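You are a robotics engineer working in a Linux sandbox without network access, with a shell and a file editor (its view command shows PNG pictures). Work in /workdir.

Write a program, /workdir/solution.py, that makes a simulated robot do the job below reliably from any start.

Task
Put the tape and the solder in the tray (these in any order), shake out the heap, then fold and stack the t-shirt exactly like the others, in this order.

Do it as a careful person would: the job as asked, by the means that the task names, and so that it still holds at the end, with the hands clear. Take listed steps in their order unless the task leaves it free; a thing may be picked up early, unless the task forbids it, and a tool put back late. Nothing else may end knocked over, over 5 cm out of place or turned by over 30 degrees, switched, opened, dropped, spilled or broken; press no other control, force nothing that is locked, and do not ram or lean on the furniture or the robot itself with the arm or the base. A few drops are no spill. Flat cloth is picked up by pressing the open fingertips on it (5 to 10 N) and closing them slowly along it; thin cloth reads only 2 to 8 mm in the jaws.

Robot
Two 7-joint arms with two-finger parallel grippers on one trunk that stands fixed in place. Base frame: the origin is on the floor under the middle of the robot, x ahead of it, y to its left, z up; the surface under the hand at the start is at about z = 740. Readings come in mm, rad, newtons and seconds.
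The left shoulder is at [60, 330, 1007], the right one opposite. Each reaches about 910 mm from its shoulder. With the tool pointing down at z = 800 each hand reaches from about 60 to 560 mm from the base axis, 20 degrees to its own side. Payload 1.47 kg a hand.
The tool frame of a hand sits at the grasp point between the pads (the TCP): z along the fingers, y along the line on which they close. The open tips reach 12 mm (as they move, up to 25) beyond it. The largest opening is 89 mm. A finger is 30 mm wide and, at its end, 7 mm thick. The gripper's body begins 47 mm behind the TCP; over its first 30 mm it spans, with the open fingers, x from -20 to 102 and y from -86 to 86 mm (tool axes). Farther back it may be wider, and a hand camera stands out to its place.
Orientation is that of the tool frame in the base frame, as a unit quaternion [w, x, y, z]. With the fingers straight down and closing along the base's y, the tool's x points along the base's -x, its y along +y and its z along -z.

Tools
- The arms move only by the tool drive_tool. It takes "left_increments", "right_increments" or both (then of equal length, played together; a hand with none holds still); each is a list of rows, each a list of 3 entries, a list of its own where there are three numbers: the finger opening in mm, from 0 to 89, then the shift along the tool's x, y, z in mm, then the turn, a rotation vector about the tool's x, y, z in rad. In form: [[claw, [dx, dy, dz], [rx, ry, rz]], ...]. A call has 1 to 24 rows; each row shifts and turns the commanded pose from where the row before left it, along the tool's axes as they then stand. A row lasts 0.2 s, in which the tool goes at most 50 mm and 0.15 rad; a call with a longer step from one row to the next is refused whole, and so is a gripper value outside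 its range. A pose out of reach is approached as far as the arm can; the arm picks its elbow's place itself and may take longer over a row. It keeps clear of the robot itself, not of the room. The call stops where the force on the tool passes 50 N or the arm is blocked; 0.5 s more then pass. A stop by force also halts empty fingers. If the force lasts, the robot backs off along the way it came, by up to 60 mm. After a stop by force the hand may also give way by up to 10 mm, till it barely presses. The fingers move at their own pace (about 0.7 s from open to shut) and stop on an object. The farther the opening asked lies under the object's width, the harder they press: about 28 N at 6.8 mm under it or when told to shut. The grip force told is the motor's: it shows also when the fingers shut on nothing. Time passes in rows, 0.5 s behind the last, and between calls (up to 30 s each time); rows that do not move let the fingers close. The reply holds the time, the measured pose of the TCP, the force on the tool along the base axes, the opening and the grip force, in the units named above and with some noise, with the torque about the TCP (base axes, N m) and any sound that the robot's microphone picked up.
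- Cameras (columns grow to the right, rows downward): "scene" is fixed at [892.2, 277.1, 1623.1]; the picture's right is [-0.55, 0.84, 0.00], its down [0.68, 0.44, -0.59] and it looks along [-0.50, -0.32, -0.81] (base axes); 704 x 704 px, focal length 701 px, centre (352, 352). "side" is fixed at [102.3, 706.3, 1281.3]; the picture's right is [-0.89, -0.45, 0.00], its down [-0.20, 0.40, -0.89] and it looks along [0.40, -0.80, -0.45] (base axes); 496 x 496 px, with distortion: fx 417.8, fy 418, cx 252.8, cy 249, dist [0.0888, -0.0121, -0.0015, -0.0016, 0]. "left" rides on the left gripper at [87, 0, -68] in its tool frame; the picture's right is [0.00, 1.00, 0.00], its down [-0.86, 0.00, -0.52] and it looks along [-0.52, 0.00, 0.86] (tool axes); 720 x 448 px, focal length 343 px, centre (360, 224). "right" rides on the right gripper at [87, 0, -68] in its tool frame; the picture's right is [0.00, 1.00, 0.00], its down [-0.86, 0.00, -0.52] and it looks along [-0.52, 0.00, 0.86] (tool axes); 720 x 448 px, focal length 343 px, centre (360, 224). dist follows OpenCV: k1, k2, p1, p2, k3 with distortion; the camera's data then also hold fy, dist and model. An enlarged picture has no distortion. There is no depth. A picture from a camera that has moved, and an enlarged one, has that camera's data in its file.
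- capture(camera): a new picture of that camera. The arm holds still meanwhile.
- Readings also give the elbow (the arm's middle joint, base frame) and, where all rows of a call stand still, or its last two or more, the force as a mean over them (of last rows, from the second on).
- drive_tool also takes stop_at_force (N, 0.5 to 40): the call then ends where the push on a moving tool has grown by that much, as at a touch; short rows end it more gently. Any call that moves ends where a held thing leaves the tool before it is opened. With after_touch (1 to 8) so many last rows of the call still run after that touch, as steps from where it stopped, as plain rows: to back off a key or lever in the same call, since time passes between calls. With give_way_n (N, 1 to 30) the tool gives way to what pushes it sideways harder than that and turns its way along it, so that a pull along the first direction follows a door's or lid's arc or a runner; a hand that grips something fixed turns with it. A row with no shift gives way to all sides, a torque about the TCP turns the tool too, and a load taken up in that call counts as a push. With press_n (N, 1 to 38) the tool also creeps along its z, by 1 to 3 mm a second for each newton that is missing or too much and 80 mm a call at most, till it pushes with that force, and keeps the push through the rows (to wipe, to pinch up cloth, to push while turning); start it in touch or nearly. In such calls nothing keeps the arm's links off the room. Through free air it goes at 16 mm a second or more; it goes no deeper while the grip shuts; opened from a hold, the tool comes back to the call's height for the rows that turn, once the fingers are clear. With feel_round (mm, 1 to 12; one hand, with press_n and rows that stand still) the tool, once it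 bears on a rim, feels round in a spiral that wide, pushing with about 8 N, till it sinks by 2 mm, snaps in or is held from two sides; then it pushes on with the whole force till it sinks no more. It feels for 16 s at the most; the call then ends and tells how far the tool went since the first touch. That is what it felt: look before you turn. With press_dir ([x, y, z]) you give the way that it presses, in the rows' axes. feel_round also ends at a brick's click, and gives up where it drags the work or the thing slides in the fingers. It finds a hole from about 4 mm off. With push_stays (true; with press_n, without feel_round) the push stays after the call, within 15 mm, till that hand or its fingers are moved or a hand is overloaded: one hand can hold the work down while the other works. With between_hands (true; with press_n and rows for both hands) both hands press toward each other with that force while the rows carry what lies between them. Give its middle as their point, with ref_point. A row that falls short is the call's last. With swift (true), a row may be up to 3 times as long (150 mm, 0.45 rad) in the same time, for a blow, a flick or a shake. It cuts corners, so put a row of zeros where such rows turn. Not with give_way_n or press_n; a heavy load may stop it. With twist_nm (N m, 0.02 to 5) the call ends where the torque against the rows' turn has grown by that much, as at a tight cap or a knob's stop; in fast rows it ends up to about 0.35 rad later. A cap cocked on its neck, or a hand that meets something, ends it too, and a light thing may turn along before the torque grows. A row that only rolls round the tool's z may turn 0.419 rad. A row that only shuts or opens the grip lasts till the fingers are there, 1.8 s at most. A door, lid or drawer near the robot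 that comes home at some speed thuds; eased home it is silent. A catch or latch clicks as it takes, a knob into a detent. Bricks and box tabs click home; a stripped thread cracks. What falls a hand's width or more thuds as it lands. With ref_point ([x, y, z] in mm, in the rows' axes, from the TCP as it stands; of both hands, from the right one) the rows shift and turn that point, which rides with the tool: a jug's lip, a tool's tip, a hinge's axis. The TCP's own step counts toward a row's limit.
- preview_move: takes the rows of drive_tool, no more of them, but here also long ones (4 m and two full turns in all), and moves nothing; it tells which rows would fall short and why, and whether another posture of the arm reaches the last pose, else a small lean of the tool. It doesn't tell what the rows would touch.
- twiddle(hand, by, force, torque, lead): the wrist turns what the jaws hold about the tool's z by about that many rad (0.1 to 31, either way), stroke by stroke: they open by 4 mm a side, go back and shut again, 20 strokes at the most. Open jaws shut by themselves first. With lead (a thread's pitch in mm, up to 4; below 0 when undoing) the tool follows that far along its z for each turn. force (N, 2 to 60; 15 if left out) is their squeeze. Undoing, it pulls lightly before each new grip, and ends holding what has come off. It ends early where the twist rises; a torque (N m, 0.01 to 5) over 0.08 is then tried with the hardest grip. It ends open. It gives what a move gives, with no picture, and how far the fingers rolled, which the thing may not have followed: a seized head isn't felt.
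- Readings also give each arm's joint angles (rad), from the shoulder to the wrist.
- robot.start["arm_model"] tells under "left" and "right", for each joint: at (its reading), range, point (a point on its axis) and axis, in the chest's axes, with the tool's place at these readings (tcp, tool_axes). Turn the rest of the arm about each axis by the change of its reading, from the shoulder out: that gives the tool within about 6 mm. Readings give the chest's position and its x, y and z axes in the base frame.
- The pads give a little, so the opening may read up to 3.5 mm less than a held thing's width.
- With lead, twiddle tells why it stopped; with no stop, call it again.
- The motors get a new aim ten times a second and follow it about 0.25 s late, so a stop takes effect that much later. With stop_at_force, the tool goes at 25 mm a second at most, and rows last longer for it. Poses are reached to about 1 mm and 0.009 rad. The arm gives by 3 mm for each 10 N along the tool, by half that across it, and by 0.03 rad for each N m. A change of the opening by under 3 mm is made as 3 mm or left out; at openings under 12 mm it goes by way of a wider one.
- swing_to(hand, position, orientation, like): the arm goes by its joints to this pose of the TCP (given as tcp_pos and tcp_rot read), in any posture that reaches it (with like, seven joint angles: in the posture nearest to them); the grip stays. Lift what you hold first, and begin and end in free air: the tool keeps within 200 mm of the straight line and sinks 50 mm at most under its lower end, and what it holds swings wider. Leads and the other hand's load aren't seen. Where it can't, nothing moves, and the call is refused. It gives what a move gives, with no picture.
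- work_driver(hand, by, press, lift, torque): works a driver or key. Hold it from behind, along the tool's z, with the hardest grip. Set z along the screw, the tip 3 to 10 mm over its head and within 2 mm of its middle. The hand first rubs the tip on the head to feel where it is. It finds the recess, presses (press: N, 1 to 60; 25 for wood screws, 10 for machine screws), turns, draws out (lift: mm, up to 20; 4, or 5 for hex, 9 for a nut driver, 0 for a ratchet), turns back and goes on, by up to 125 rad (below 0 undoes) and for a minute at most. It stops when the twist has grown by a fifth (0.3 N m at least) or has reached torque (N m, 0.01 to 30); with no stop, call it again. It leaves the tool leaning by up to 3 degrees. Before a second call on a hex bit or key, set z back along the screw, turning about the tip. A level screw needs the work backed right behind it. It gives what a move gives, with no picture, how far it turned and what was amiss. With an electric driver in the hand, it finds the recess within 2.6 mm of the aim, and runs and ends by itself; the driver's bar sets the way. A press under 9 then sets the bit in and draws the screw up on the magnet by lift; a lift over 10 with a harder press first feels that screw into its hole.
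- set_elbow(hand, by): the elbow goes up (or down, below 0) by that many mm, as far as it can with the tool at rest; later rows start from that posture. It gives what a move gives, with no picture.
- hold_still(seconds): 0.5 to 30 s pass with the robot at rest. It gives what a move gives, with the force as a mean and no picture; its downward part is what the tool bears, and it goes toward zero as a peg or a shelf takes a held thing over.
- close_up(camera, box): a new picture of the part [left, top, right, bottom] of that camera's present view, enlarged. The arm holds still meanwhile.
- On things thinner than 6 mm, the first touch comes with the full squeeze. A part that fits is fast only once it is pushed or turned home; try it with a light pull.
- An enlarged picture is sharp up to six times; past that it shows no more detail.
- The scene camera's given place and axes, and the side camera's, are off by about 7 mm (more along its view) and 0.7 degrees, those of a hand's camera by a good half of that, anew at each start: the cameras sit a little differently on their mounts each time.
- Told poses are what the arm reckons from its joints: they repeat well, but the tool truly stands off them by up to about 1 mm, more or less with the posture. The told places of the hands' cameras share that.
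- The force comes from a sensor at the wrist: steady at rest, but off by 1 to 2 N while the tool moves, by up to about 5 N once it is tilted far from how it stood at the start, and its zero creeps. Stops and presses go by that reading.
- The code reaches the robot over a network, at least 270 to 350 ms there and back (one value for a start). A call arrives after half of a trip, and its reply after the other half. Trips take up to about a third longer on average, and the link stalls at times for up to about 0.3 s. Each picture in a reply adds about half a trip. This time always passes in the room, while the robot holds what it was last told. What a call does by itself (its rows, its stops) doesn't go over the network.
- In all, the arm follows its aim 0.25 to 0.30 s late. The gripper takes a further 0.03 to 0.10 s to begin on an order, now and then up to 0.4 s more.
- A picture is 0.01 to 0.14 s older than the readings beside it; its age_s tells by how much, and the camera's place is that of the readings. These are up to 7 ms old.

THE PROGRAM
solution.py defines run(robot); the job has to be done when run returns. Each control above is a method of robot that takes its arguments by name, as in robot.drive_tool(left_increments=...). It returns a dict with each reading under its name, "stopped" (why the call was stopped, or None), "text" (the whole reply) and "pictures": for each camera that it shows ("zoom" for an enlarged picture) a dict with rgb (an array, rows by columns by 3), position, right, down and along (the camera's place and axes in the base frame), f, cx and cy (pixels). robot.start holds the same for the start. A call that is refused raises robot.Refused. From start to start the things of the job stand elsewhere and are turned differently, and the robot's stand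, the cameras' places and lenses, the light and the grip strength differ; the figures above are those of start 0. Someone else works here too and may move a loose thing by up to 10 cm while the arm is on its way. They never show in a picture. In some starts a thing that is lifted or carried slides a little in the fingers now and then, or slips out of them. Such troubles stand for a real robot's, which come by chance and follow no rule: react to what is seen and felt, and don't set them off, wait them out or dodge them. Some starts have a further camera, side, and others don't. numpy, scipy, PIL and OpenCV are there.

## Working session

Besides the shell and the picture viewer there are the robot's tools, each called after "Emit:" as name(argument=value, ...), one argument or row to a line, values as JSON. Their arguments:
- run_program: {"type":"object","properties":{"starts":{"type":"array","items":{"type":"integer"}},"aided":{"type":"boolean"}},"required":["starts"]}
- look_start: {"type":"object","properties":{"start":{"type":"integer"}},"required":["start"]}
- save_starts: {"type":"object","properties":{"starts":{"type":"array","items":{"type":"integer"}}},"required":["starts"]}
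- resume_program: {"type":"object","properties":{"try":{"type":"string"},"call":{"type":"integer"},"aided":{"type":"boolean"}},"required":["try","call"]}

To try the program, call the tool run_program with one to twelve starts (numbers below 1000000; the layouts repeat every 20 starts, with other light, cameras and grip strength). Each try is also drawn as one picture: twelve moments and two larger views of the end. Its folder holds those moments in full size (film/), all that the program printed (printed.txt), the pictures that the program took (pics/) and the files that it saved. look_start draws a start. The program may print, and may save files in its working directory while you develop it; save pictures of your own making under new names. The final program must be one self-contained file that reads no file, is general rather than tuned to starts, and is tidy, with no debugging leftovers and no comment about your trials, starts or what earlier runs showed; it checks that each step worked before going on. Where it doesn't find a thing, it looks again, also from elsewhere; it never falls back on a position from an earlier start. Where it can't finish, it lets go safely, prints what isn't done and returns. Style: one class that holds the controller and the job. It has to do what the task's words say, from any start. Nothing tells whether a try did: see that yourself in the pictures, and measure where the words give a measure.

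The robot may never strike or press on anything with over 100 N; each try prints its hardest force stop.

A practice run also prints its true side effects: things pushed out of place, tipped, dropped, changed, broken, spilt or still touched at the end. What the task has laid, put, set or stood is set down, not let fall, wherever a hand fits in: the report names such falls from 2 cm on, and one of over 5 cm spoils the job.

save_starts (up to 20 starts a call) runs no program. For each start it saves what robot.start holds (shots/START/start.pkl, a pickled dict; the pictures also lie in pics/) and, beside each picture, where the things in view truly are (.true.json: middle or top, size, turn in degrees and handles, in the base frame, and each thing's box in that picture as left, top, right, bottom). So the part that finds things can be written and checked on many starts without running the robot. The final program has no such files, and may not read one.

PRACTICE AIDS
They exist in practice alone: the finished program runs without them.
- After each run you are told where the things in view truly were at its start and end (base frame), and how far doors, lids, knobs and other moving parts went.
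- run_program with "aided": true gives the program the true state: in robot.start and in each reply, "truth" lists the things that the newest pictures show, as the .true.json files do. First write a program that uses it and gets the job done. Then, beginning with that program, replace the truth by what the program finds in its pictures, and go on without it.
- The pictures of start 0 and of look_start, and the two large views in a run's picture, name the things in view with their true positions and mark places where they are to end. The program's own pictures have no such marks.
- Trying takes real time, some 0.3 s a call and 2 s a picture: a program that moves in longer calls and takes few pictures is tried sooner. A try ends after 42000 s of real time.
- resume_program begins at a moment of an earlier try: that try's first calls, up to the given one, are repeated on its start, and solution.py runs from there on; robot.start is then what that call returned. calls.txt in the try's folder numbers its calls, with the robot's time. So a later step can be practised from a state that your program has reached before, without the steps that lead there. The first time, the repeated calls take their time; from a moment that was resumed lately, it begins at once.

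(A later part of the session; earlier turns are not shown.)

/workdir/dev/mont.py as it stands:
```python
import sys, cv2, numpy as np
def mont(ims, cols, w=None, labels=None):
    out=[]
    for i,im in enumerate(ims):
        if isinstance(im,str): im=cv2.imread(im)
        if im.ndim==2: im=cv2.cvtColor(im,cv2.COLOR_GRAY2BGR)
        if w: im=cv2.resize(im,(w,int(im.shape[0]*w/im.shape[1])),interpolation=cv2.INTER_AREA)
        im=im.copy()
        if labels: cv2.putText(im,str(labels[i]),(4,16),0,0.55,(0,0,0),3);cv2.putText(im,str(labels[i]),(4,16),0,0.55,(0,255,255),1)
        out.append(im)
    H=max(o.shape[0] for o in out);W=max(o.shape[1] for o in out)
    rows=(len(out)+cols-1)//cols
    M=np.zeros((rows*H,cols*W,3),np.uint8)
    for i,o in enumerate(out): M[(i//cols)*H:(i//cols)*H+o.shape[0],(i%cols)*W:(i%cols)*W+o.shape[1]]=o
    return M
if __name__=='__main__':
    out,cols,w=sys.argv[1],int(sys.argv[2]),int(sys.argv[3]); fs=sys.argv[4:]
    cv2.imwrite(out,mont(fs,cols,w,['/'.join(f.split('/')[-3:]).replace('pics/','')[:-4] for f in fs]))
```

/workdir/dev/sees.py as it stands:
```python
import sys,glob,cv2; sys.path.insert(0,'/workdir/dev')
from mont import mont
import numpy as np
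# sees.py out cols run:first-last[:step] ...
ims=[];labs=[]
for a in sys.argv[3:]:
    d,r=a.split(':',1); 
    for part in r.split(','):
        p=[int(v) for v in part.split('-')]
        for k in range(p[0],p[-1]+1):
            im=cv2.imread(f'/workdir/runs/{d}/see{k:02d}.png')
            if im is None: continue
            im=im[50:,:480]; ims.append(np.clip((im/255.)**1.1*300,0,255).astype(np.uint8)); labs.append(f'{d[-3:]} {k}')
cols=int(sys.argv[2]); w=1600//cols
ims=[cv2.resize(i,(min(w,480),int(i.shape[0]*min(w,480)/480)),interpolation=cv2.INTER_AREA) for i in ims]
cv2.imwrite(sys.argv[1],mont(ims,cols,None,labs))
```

Emit:
run_program(
  starts=[0,9,4,7,5,8],
  aided=true,
)

```text
start 0: the program ran to its end; ended at 370 s after 158 calls; force stops 0; side effects: odds tray was pushed out of place; picture: runs/031_start0/film.png
truly, at the start (base frame, mm): tape middle [350.0, -37.0, 749.0], turned -94.0 degrees; tray top [410.0, 95.0, 744.0], turned -107.0 degrees; solder middle [403.0, -437.0, 752.0], turned 97.0 degrees; red t-shirt middle [641.0, -240.0, 793.0], its own corners (two of the hem, then the upper outer ends) [[736.0, -268.0, 742.0], [687.0, -249.0, 741.0], [739.0, -159.0, 753.0], [719.0, -193.0, 744.0]], the middle of its top edge [617.0, -242.0, 833.0], 12% lying open; tray middle [410.0, 95.0, 753.0], turned -107.0 degrees
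truly, at the end (base frame, mm): tape middle [941.0, 266.0, 753.0], turned -76.0 degrees; tray top [937.0, 297.0, 744.0], turned -91.0 degrees; solder middle [951.0, 316.0, 756.0], turned 114.0 degrees; red t-shirt middle [524.0, -22.0, 742.0], its own corners (two of the hem, then the upper outer ends) [[885.0, 202.0, 742.0], [886.0, -258.0, 742.0], [308.0, -288.0, 741.0], [307.0, 237.0, 742.0]], the middle of its top edge [270.0, -31.0, 689.0], 89% lying open
solder: stopped in row 8 (right hand): the held thing left the tool; the commanded pose is now the measured one

start 9: the program ran to its end; ended at 330 s after 140 calls; force stops 0; side effects: odds tray was pushed out of place; picture: runs/031_start9/film.png
truly, at the start (base frame, mm): tape middle [337.0, -50.0, 749.0], turned -81.0 degrees; tray top [459.0, 87.0, 744.0], turned -75.0 degrees; solder middle [388.0, -409.0, 752.0], turned 103.0 degrees; red t-shirt middle [646.0, -219.0, 779.0], its own corners (two of the hem, then the upper outer ends) [[518.0, -214.0, 742.0], [658.0, -184.0, 741.0], [543.0, -326.0, 742.0], [561.0, -151.0, 741.0]], the middle of its top edge [781.0, -251.0, 744.0], 13% lying open; tray middle [459.0, 87.0, 753.0], turned -75.0 degrees
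truly, at the end (base frame, mm): tape middle [950.0, 266.0, 753.0], turned -95.0 degrees; tray top [949.0, 301.0, 744.0], turned -89.0 degrees; solder middle [956.0, 315.0, 756.0], turned 90.0 degrees; red t-shirt middle [541.0, -30.0, 744.0], its own corners (two of the hem, then the upper outer ends) [[907.0, 181.0, 742.0], [891.0, -272.0, 750.0], [341.0, -299.0, 758.0], [325.0, 189.0, 741.0]], the middle of its top edge [256.0, -11.0, 714.0], 88% lying open
tray: the fingers met something
shaking out: the left hand holds no cloth
shaking out: the right hand holds no cloth

start 4: the program crashed; ended at 168 s after 100 calls; force stops 0; side effects: odds tray was pushed out of place; picture: runs/031_start4/film.png
truly, at the start (base frame, mm): tape middle [354.0, -44.0, 749.0], turned -87.0 degrees; tray top [465.0, 98.0, 744.0], turned -80.0 degrees; solder middle [350.0, -426.0, 752.0], turned 119.0 degrees; red t-shirt middle [646.0, -241.0, 779.0], its own corners (two of the hem, then the upper outer ends) [[774.0, -246.0, 742.0], [634.0, -275.0, 741.0], [749.0, -133.0, 742.0], [731.0, -308.0, 741.0]], the middle of its top edge [512.0, -209.0, 744.0], 13% lying open; tray middle [465.0, 98.0, 753.0], turned -80.0 degrees
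truly, at the end (base frame, mm): tape middle [537.0, 126.0, 753.0], turned -90.0 degrees; tray top [520.0, 150.0, 744.0], turned -54.0 degrees; solder middle [507.0, 181.0, 756.0], turned 118.0 degrees; red t-shirt middle [646.0, -241.0, 779.0], its own corners (two of the hem, then the upper outer ends) [[774.0, -246.0, 742.0], [634.0, -275.0, 741.0], [749.0, -133.0, 742.0], [731.0, -308.0, 741.0]], the middle of its top edge [512.0, -209.0, 744.0], 13% lying open; tray middle [520.0, 150.0, 753.0], turned -54.0 degrees; folded red t-shirt middle [500.0, -671.0, 769.0], turned -89.0 degrees
tray: the fingers met something
tray: the fingers met something
tray: the fingers met something
tray: the fingers met something
tray: the fingers met something
tray: the fingers met something
tray: the fingers met something
Traceback (most recent call last):
  File "solution.py", line 18, in run
    j.prepare(); j.shake_out()
    ~~~~~~~~~^^
  File "/workdir/dev/job.py", line 919, in prepare
    self.slide_tray(TRAY_PARKED, 90)
    ~~~~~~~~~~~~~~~^^^^^^^^^^^^^^^^^
  File "/workdir/dev/job.py", line 342, in slide_tray
    raise Trouble("the tray could not be moved")
job.Trouble: the tray could not be moved

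start 7: the program crashed; ended at 126 s after 83 calls; force stops 0; side effects: none; picture: runs/031_start7/film.png
truly, at the start (base frame, mm): tape middle [380.0, -46.0, 749.0], turned -57.0 degrees; tray top [406.0, 91.0, 744.0], turned -99.0 degrees; solder middle [405.0, -417.0, 752.0], turned 90.0 degrees; red t-shirt middle [651.0, -219.0, 793.0], its own corners (two of the hem, then the upper outer ends) [[556.0, -192.0, 742.0], [605.0, -211.0, 741.0], [553.0, -301.0, 753.0], [573.0, -267.0, 744.0]], the middle of its top edge [675.0, -218.0, 833.0], 12% lying open; tray middle [406.0, 91.0, 753.0], turned -99.0 degrees
truly, at the end (base frame, mm): tape middle [404.0, 59.0, 753.0], turned -56.0 degrees; tray top [406.0, 91.0, 744.0], turned -99.0 degrees; solder middle [427.0, 117.0, 756.0], turned 93.0 degrees; red t-shirt middle [651.0, -219.0, 793.0], its own corners (two of the hem, then the upper outer ends) [[556.0, -192.0, 742.0], [605.0, -211.0, 741.0], [553.0, -301.0, 753.0], [573.0, -267.0, 744.0]], the middle of its top edge [675.0, -218.0, 833.0], 12% lying open; tray middle [406.0, 91.0, 753.0], turned -99.0 degrees; folded red t-shirt middle [551.0, -691.0, 769.0], turned -83.0 degrees
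tray: the fingers met something
tray: the fingers met something
tray: the fingers met something
tray: the fingers met something
tray: the fingers met something
tray: the fingers met something
tray: the fingers met something
Traceback (most recent call last):
  File "solution.py", line 18, in run
    j.prepare(); j.shake_out()
    ~~~~~~~~~^^
  File "/workdir/dev/job.py", line 919, in prepare
    self.slide_tray(TRAY_PARKED, 90)
    ~~~~~~~~~~~~~~~^^^^^^^^^^^^^^^^^
  File "/workdir/dev/job.py", line 342, in slide_tray
    raise Trouble("the tray could not be moved")
job.Trouble: the tray could not be moved

start 5: the program ran to its end; ended at 327 s after 135 calls; force stops 0; side effects: odds tray was pushed out of place; picture: runs/031_start5/film.png
truly, at the start (base frame, mm): tape middle [345.0, -86.0, 749.0], turned -66.0 degrees; tray top [458.0, 103.0, 744.0], turned -74.0 degrees; solder middle [369.0, -415.0, 752.0], turned 102.0 degrees; red t-shirt middle [651.0, -219.0, 793.0], its own corners (two of the hem, then the upper outer ends) [[556.0, -192.0, 742.0], [605.0, -210.0, 741.0], [553.0, -300.0, 753.0], [573.0, -267.0, 744.0]], the middle of its top edge [675.0, -217.0, 833.0], 12% lying open; tray middle [458.0, 103.0, 753.0], turned -74.0 degrees
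truly, at the end (base frame, mm): tape middle [941.0, 268.0, 753.0], turned -83.0 degrees; tray top [939.0, 303.0, 744.0], turned -93.0 degrees; solder middle [950.0, 319.0, 756.0], turned 54.0 degrees; red t-shirt middle [530.0, -41.0, 743.0], its own corners (two of the hem, then the upper outer ends) [[899.0, 167.0, 755.0], [880.0, -268.0, 742.0], [319.0, -263.0, 755.0], [328.0, 228.0, 746.0]], the middle of its top edge [266.0, -43.0, 693.0], 88% lying open
solder: stopped in row 6 (right hand): the held thing left the tool; the commanded pose is now the measured one

start 8: the program ran to its end; ended at 364 s after 145 calls; force stops 0; side effects: odds tray was pushed out of place; picture: runs/031_start8/film.png
truly, at the start (base frame, mm): tape middle [365.0, -44.0, 749.0], turned -76.0 degrees; tray top [404.0, 90.0, 744.0], turned -80.0 degrees; solder middle [379.0, -450.0, 752.0], turned 110.0 degrees; red t-shirt middle [646.0, -219.0, 779.0], its own corners (two of the hem, then the upper outer ends) [[518.0, -214.0, 742.0], [658.0, -184.0, 741.0], [543.0, -326.0, 742.0], [561.0, -151.0, 741.0]], the middle of its top edge [781.0, -251.0, 744.0], 13% lying open; tray middle [404.0, 90.0, 753.0], turned -80.0 degrees
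truly, at the end (base frame, mm): tape middle [945.0, 268.0, 753.0], turned -86.0 degrees; tray top [947.0, 301.0, 744.0], turned -88.0 degrees; solder middle [953.0, 320.0, 756.0], turned 101.0 degrees; red t-shirt middle [533.0, -10.0, 743.0], its own corners (two of the hem, then the upper outer ends) [[903.0, 219.0, 742.0], [890.0, -251.0, 752.0], [331.0, -246.0, 755.0], [326.0, 229.0, 741.0]], the middle of its top edge [269.0, -8.0, 700.0], 90% lying open
shaking out: the right hand holds no cloth
```

```bash
cd /workdir; for s in 0 9 4 7 5 8; do echo == $s; grep -h "^start\|^end\|DRAPE\|mask\|fit\|##\|ready\|taut " runs/031_start$s/log.txt | cut -c1-90 | tr '\n' ';' | sed 's/   */ /g'; echo; done; python3 dev/sees.py view/a.png 5 031_start0:1-10 031_start9:1-10 2>/dev/null; python3 dev/sees.py view/b.png 5 031_start5:1-10 031_start8:1-12 2>/dev/null
```

```text
== 0
start 08:46:03;## solder: stopped in row 8 (right hand): the held thing left the tool; the commanded pose; mask 1 area 41592 letters 0.0; fit [775, -225, 2, 0, 0] 0.248; mask 2 area 94820 letters 0.0; taut 744.5088246622736; mask 3 area 123200 letters 0.0; fit [796, -155, 183, 180, 1] 0.67; ready False hem [777, 195] [118, 119, 111, 108]; mask 4 area 96700 letters 0.0; taut 752.4236572570005; mask 5 area 228724 letters 0.0; fit [673, -114, 123, 233, 97] 0.946; ready False hem [602, 101] [14, 103, 25, 7]; taut 676.3085464490301; mask 6 area 256376 letters 0.0; DRAPE A -> mask 7; taut 457.60591123804335; mask 7 area 316120 letters 104.0; fit [534, -24, 91, -4, 633] 0.934; ready False hem [884, -19] [24, 13, 60, 73]; DRAPE B -> mask 8; taut 446.8011190675332; mask 8 area 314176 letters 132.0; fit [534, -18, 91, 178, 270] 0.952; ready False hem [884, -14] [26, 12, 71, 87]; DRAPE A -> mask 9; taut 452.7033797090541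; mask 9 area 309548 letters 96.0; fit [527, -33, 93, 179, 258] 0.943;end 09:20:32;
== 9
start 08:46:03;## tray: the fingers met something; mask 1 area 48008 letters 480.0; fit [648, -110, 96, 360, 0] 0.286; mask 2 area 103120 letters 2388.0; taut 775.1206422228736; mask 3 area 217724 letters 0.0; fit [727, -123, 128, 231, 85] 0.937; ready False hem [624, 96] [8, 88, 23, 38]; taut 699.2044693793083; mask 4 area 282860 letters 0.0;## shaking out: the left hand holds no cloth; mask 5 area 282504 letters 0.0; fit [553, -26, 90, 89, 186] 0.963; ready False hem [903, -28] [1, 6, 27, 29]; DRAPE A -> mask 6; taut 469.1082391090568; mask 6 area 317744 letters 80.0; fit [534, -25, 91, -5, 637] 0.939; ready False hem [884, -21] [20, 11, 61, 86]; DRAPE B -> mask 7; taut 468.9014608635806; mask 7 area 318004 letters 100.0; fit [541, -12, 91, -2, 627] 0.941; ready False hem [891, -8] [23, 6, 77, 89]; DRAPE A -> mask 8; taut 473.60897373255085; mask 8 area 307960 letters 180.0; fit [529, -19, 91, -1, 233] 0.957; ready False hem [879, -15] [13, 10, 124, 67];## shaking out: the right hand holds no cloth; mask 9 area 308900 letters 168.0; fit [530, -40, 93, 182, 263] 0.946; ready False hem [879, -19] [18, 3, 65, 108]; DRAPE B -> mask 10; taut 469.80401232854535; mask 10 area 310072 letters 360.0; fit [541, -20, 88, -1, 228] 0.953;end 09:13:44;
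== 4
start 08:46:02;## tray: the fingers met something;## tray: the fingers met something;## tray: the fingers met something;## tray: the fingers met something;## tray: the fingers met something;## tray: the fingers met something;## tray: the fingers met something;
== 7
start 08:46:00;## tray: the fingers met something;## tray: the fingers met something;## tray: the fingers met something;## tray: the fingers met something;## tray: the fingers met something;## tray: the fingers met something;## tray: the fingers met something;
== 5
start 08:46:01;## solder: stopped in row 6 (right hand): the held thing left the tool; the commanded pose; mask 1 area 47280 letters 0.0; fit [704, -337, 105, 180, -1] 0.282; mask 2 area 95088 letters 0.0; taut 721.0034188545849; mask 3 area 212712 letters 0.0; fit [732, -140, 132, 228, 85] 0.938; ready False hem [645, 97] [40, 98, 16, 20]; taut 670.2008654127508; mask 4 area 243556 letters 0.0; DRAPE A -> mask 5; taut 461.13547900806765; mask 5 area 315540 letters 20.0; fit [538, -39, 91, 180, 258] 0.958; ready False hem [887, -30] [15, 12, 56, 114]; DRAPE B -> mask 6; taut 468.30261583723825; mask 6 area 307620 letters 32.0; fit [533, -49, 90, 181, 235] 0.955; ready False hem [883, -49] [31, 13, 63, 130]; DRAPE A -> mask 7; taut 445.4135269611824; mask 7 area 304728 letters 72.0; fit [531, -46, 91, 180, 252] 0.951; ready False hem [881, -37] [17, 13, 55, 120]; DRAPE B -> mask 8; taut 479.00609599461256; mask 8 area 308080 letters 20.0; fit [535, -46, 89, 183, 241] 0.954;end 09:17:00;
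== 8
start 08:46:03; mask 1 area 47152 letters 424.0; fit [662, -110, 87, 0, 1] 0.279; ready False hem [1011, -129] [229, 229, 132, 134];## shaking out: the right hand holds no cloth; mask 2 area 47216 letters 436.0; fit [403, -273, 63, 184, -16] 0.291; mask 3 area 87408 letters 3688.0; taut 650.9096865157254; mask 4 area 151832 letters 756.0; fit [841, -93, 118, 238, -1] 0.77; ready False hem [553, 107] [114, 23, 69, 17]; mask 5 area 78824 letters 2560.0; taut 753.6029325845276; mask 6 area 215300 letters 0.0; fit [709, -113, 121, 233, 78] 0.947; ready False hem [606, 108] [14, 79, 13, 27]; taut 705.3224085480341; mask 7 area 240400 letters 0.0; DRAPE A -> mask 8; taut 442.51271168182274; mask 8 area 313104 letters 264.0; fit [540, -27, 93, 180, 248] 0.958; ready False hem [889, -9] [24, 4, 46, 132]; DRAPE B -> mask 9; taut 443.60507210806327; mask 9 area 315160 letters 272.0; fit [537, -18, 87, -1, 251] 0.958; ready False hem [886, -33] [2, 29, 128, 59]; DRAPE A -> mask 10; taut 450.61637786480867; mask 10 area 312888 letters 196.0; fit [536, -35, 92, 182, 261] 0.959; ready False hem [885, -20] [15, 7, 50, 95]; DRAPE B -> mask 11; taut 471.9015363399445; mask 11 area 311620 letters 136.0; fit [534, -18, 91, 179, 255] 0.954;end 09:22:25;
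```

View /workdir/view/a.png

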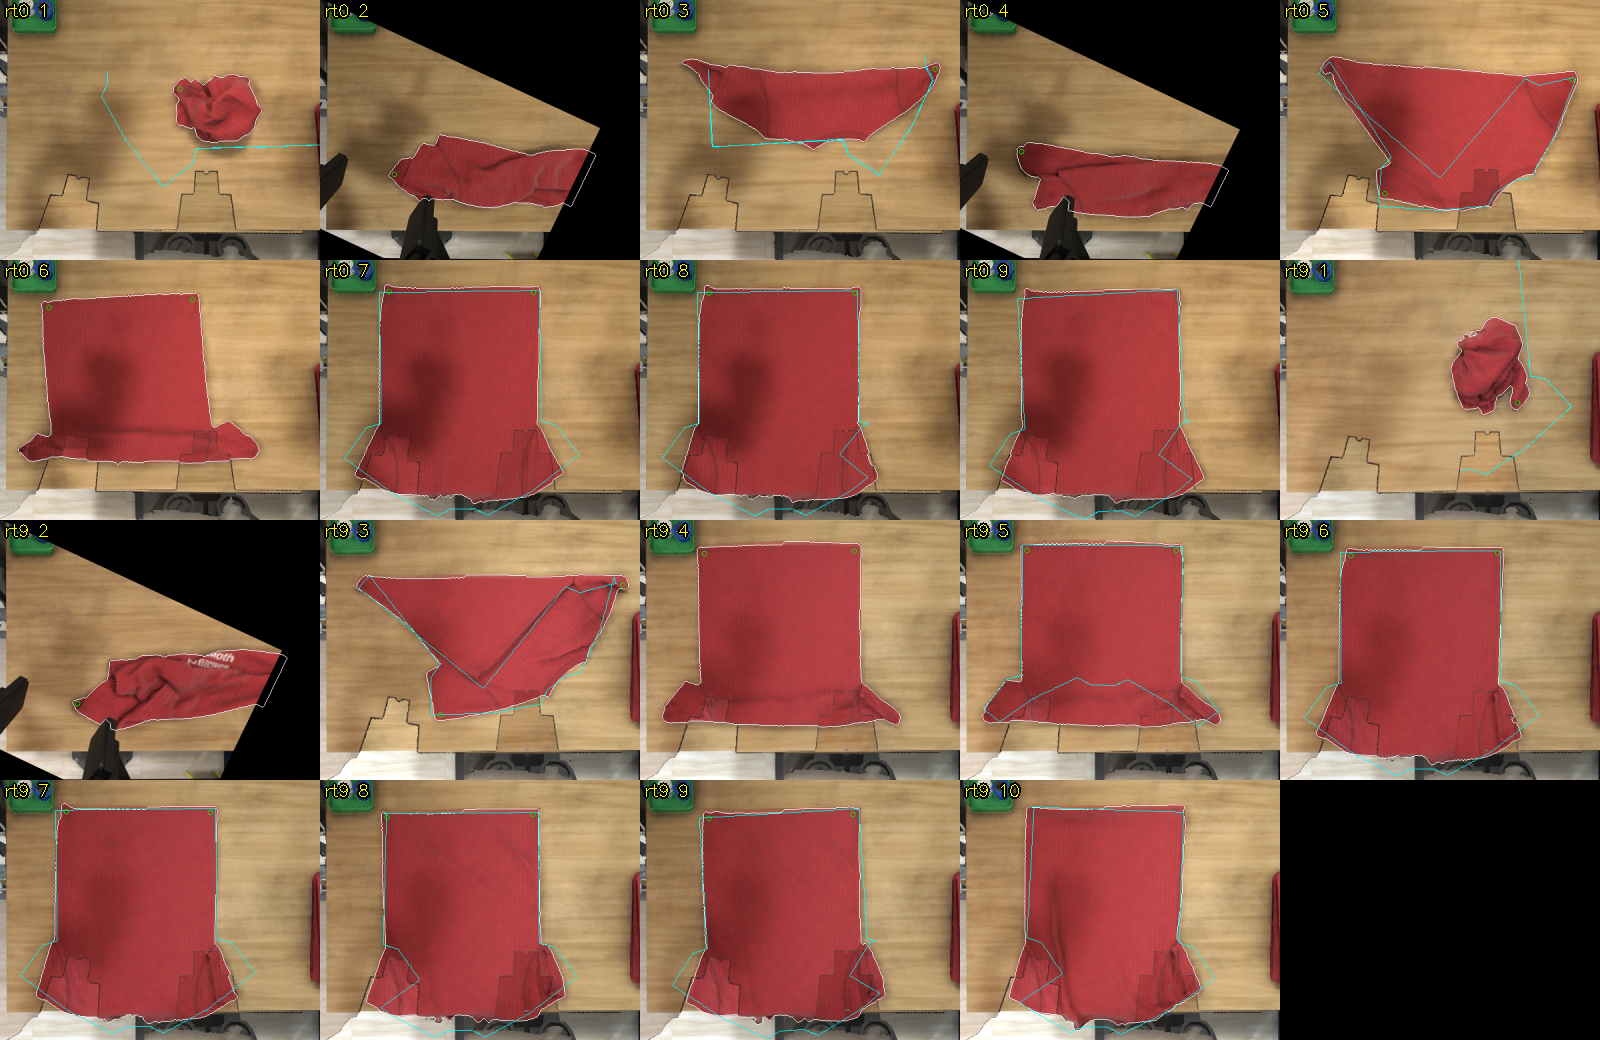

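View /workdir/view/b.png

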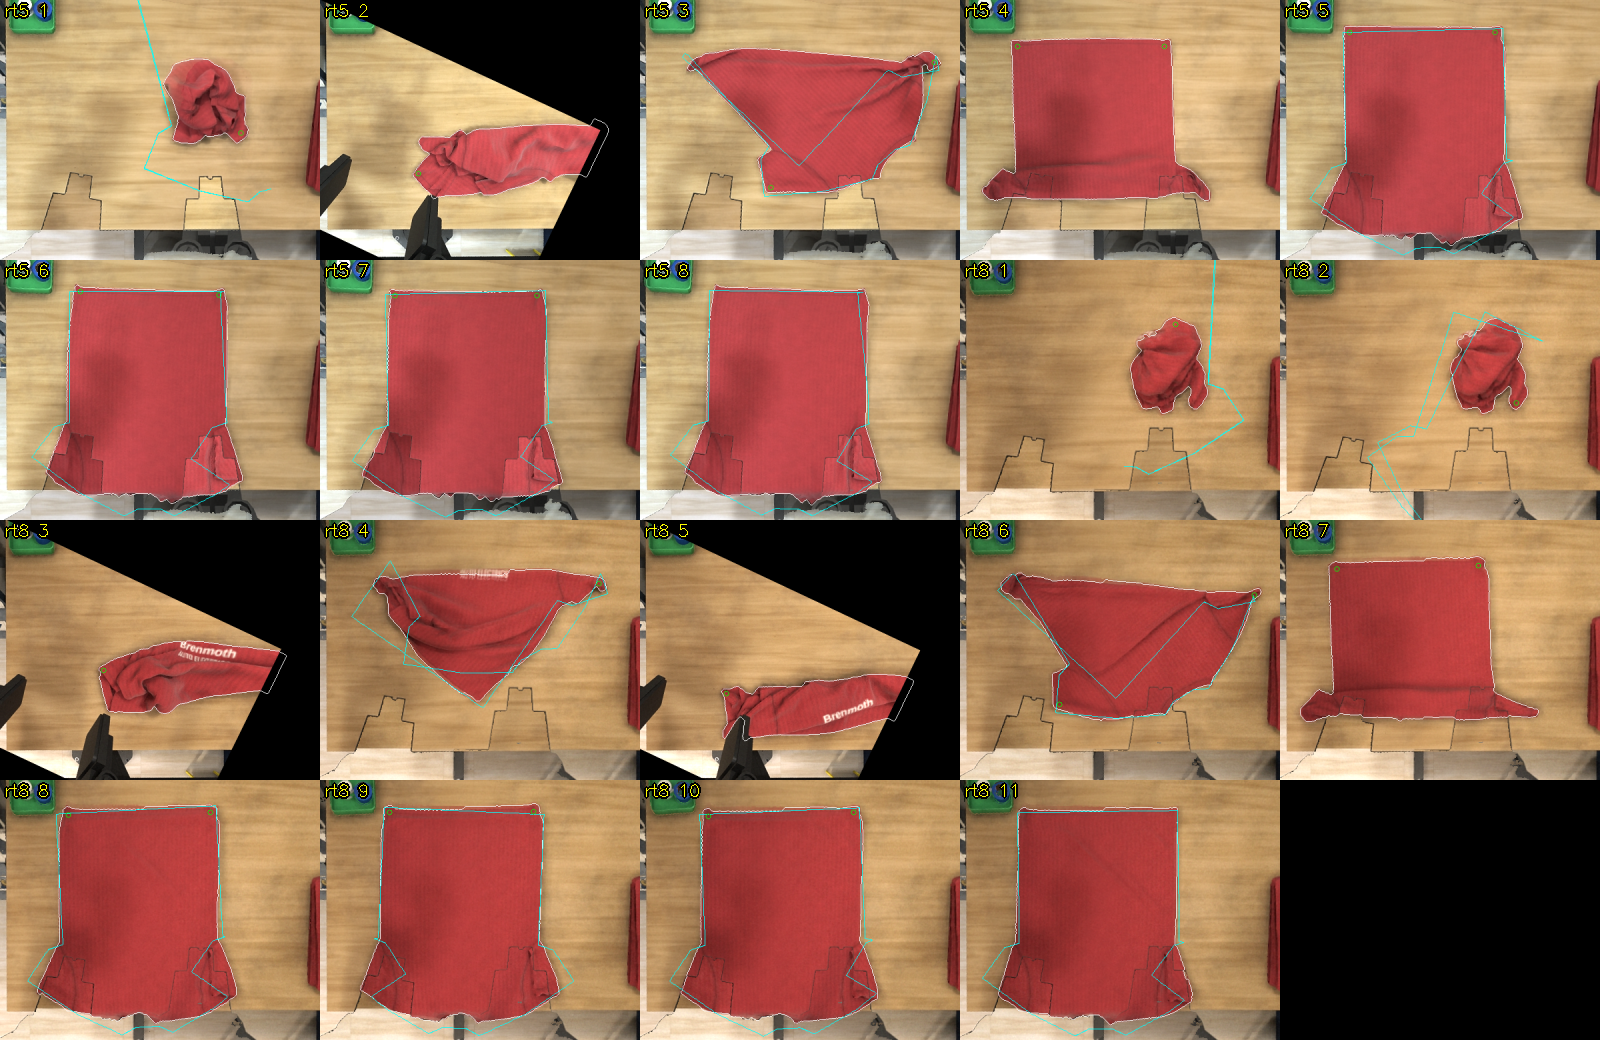

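```bash
cd /workdir; ls runs/031_start5/pics | tail -22 | tr '\n' ' '; python3 - <<'EOF'
import cv2,numpy as np
ims=[]
for d,k in (('031_start5',5),('031_start5',6),('031_start9',6),('031_start9',8),('031_start0',7),('031_start8',8)):
    im=cv2.imread(f'runs/{d}/see{k:02d}.png'); 
    im=im[270:440,50:400]; im=np.clip((im/255.)**1.0*400,0,255).astype(np.uint8)
    ims.append(cv2.resize(im,None,fx=2.3,fy=2.3,interpolation=cv2.INTER_CUBIC))
cv2.imwrite('view/a.png',np.vstack([np.hstack(ims[i:i+2]) for i in (0,2,4)]))
EOF
grep -n "slide_tray\|find_tray" runs/031_start7/log.txt | head -14 | cut -c1-260;  grep -n "slide_tray\|find_tray" runs/031_start4/log.txt | head -14 | cut -c1-260; grep -n "slide_tray" runs/031_start9/log.txt | head -24 | cut -c1-260
```

```text
122_left.json 122_left.png 123_right.json 123_right.png 133_left.json 133_left.png 134_right.json 134_right.png 144_left.json 144_left.png 145_right.json 145_right.png 156_left.json 156_left.png 157_right.json 157_right.png 167_left.json 167_left.png 168_right.json 168_right.png 169_scene.json 169_scene.png 43:40 prepare/find_tray 6 r52(+1) c66.8  l[360,127,959] w88.8 F[0,0,0] q[0.7,-0.7,-0.1,2.9,-0.2,0.5,0.1] 
46:43 slide_tray/find_tray 1 r54(+1) c69.0  l[357,122,960] w88.8 F[0,0,0] q[0.7,-0.7,-0.1,2.9,-0.1,0.5,0.1] 
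48:45 prepare/slide_tray 6 r56(+1) c71.6  l[414,149,804] w24.0 F[0,0,0] q[0.6,0.1,-0.1,2.5,0.0,0.6,0.3] 
49:46 prepare/slide_tray 3 r58(+1) c73.2 stopped in row 2 (left hand): the force on the tool changed by as much as was as l[414,149,794] w24.0 F[0,0,1] q[0.6,0.1,-0.1,2.5,0.0,0.5,0.3] 
51:47 prepare/slide_tray 3 r59(+1) c74.7  l[414,149,883] w19.6 F[0,0,0] q[0.6,-0.1,-0.1,2.4,-0.0,0.8,0.3] 
53:49 slide_tray/find_tray 5 r61(+1) c77.1  l[358,122,960] w88.8 F[0,0,0] q[0.7,-0.7,-0.1,2.9,-0.1,0.5,0.1] 
55:51 prepare/slide_tray 6 r63(+1) c79.7  l[415,149,805] w24.0 F[0,0,0] q[0.6,0.1,-0.1,2.5,0.0,0.6,0.3] 
56:52 prepare/slide_tray 4 r64(+1) c81.4 stopped in row 3 (left hand): the force on the tool changed by as much as was as l[414,148,794] w24.0 F[0,0,2] q[0.6,0.1,-0.1,2.5,0.0,0.5,0.3] 
58:53 prepare/slide_tray 3 r65(+1) c82.8  l[414,149,884] w20.0 F[0,0,0] q[0.6,-0.1,-0.1,2.4,-0.0,0.8,0.3] 
60:55 slide_tray/find_tray 5 r67(+1) c85.4  l[359,122,960] w88.8 F[0,0,0] q[0.7,-0.7,-0.1,2.9,-0.1,0.5,0.1] 
62:57 prepare/slide_tray 6 r69(+1) c88.1  l[416,149,805] w23.6 F[0,0,0] q[0.5,0.1,-0.1,2.5,0.0,0.6,0.3] 
63:58 prepare/slide_tray 4 r71(+1) c89.9 stopped in row 3 (left hand): the force on the tool changed by as much as was as l[416,149,794] w23.6 F[0,1,2] q[0.5,0.1,-0.1,2.5,0.0,0.5,0.3] 
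65:59 prepare/slide_tray 3 r72(+1) c91.3  l[415,149,883] w19.6 F[0,0,0] q[0.5,-0.1,-0.1,2.4,-0.0,0.8,0.3] 
67:61 slide_tray/find_tray 5 r74(+2) c94.5  l[360,121,962] w88.8 F[0,0,0] q[0.6,-0.7,-0.0,2.9,-0.1,0.5,0.1] 
60:57 prepare/find_tray 4 r86(+1) c101.3  l[466,171,960] w88.8 F[-1,-2,0] q[0.5,-0.4,-0.2,2.7,-0.2,0.3,0.1] 
63:60 slide_tray/find_tray 1 r89(+1) c103.3  l[465,170,960] w88.8 F[-1,-2,0] q[0.5,-0.4,-0.2,2.7,-0.2,0.3,0.1] 
65:62 prepare/slide_tray 10 r91(+2) c106.9  l[483,198,806] w23.5 F[0,0,0] q[0.4,0.2,-0.0,2.3,0.0,0.6,0.9] 
66:63 prepare/slide_tray 4 r93(+1) c108.7 stopped in row 3 (left hand): the force on the tool changed by as much as was as l[484,197,794] w23.5 F[0,0,2] q[0.4,0.2,-0.0,2.3,0.0,0.6,0.9] 
68:64 prepare/slide_tray 3 r94(+1) c110.1  l[484,198,884] w19.7 F[0,0,0] q[0.3,0.0,-0.0,2.3,0.0,0.8,0.9] 
70:66 slide_tray/find_tray 8 r96(+1) c113.1  l[466,172,960] w88.3 F[-1,-2,0] q[0.5,-0.4,-0.1,2.7,-0.1,0.3,0.1] 
72:68 prepare/slide_tray 9 r98(+2) c116.2  l[483,198,805] w24.3 F[0,0,0] q[0.3,0.2,-0.0,2.3,0.0,0.6,0.9] 
73:69 prepare/slide_tray 4 r100(+1) c117.9 stopped in row 3 (left hand): the force on the tool changed by as much as was as l[483,198,794] w24.3 F[0,0,1] q[0.3,0.2,-0.0,2.3,0.0,0.6,0.9] 
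75:70 prepare/slide_tray 3 r101(+1) c119.6  l[482,198,885] w20.5 F[0,0,0] q[0.3,0.0,-0.0,2.3,-0.0,0.8,0.9] 
77:72 slide_tray/find_tray 9 r103(+2) c122.7  l[466,172,959] w88.8 F[-1,-2,-1] q[0.5,-0.4,-0.1,2.7,-0.1,0.4,0.1] 
79:74 prepare/slide_tray 10 r106(+2) c126.1  l[484,197,806] w24.0 F[0,0,0] q[0.3,0.2,0.0,2.3,-0.0,0.6,0.9] 
80:75 prepare/slide_tray 4 r107(+2) c127.8 stopped in row 3 (left hand): the force on the tool changed by as much as was as l[483,198,794] w23.5 F[0,0,0] q[0.3,0.2,0.0,2.3,-0.0,0.6,0.9] 
82:76 prepare/slide_tray 3 r109(+1) c129.2  l[483,198,884] w19.7 F[0,0,0] q[0.3,0.0,0.0,2.3,-0.0,0.8,0.9] 
84:78 slide_tray/find_tray 8 r111(+2) c132.3  l[467,172,960] w88.3 F[-2,-2,0] q[0.4,-0.4,-0.1,2.7,-0.1,0.3,0.1] 
46:43 slide_tray/find_tray 1 r57(+1) c69.4  l[406,121,960] w88.8 F[0,0,0] q[0.6,-0.5,-0.1,2.8,-0.1,0.4,0.1] 
48:45 prepare/slide_tray 8 r59(+2) c72.4  l[440,152,805] w24.1 F[0,0,0] q[0.5,0.1,-0.0,2.4,0.0,0.6,0.7] 
49:46 prepare/slide_tray 3 r61(+1) c74.5 stopped in row 3 (left hand): the force on the tool changed by as much as was as l[440,152,786] w24.1 F[0,0,0] q[0.5,0.2,-0.0,2.4,0.0,0.5,0.7] 
51:47 prepare/slide_tray 3 r62(+1) c76.0  l[439,152,876] w19.9 F[0,0,0] q[0.5,-0.0,-0.0,2.4,0.0,0.8,0.7] 
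53:49 slide_tray/find_tray 7 r64(+1) c78.9  l[404,120,960] w88.8 F[0,0,0] q[0.6,-0.5,-0.1,2.8,-0.1,0.4,0.1] 
55:51 prepare/slide_tray 8 r66(+2) c81.8  l[440,152,805] w23.5 F[0,0,0] q[0.4,0.1,0.0,2.4,0.0,0.6,0.7] 
56:52 prepare/slide_tray 3 r68(+1) c83.9  l[439,152,775] w23.5 F[0,0,0] q[0.4,0.2,0.0,2.4,-0.0,0.5,0.7] 
57:53 prepare/slide_tray 1 r69(+1) c85.4  l[439,152,775] w2.8 F[0,0,0] q[0.4,0.2,0.0,2.4,-0.0,0.5,0.7] 
58:54 prepare/slide_tray 11 r74(+5) c88.4  l[680,333,776] w2.8 F[0,0,0] q[0.0,0.7,-0.0,1.6,0.0,0.9,-0.0] 
59:55 prepare/slide_tray 3 r76(+2) c90.4  l[680,333,866] w19.9 F[0,0,0] q[0.0,0.6,-0.0,1.5,0.0,1.0,-0.0] 
61:57 slide_tray/find_tray 4 r77(+1) c92.8  l[617,276,959] w88.8 F[0,0,0] q[0.1,0.0,0.0,2.3,-0.0,0.3,0.0] 
63:59 prepare/slide_tray 4 r79(+1) c94.9  l[646,336,806] w23.5 F[0,0,0] q[-0.1,0.5,0.0,2.3,0.0,-0.4,-0.0] 
64:60 prepare/slide_tray 4 r80(+1) c97.1  l[644,335,773] w23.5 F[0,0,0] q[-0.0,0.6,0.0,2.3,0.0,-0.4,-0.0] 
65:61 prepare/slide_tray 1 r82(+2) c98.6  l[644,335,773] w2.8 F[1,0,1] q[-0.0,0.6,0.0,2.3,0.0,-0.4,-0.0] 
66:62 prepare/slide_tray 9 r88(+6) c102.2  l[901,359,776] w3.1 F[0,0,-2] q[-0.1,1.3,0.0,0.9,-0.0,0.3,-0.1] 
67:63 prepare/slide_tray 3 r90(+2) c104.6  l[843,359,845] w19.9 F[0,0,0] q[-0.1,0.9,0.1,1.4,0.0,0.1,-0.1] 
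69:65 slide_tray/find_tray 3 r92(+1) c107.5  l[875,301,959] w88.8 F[0,0,0] q[0.0,0.8,0.0,1.1,-0.0,0.5,0.0] 
```

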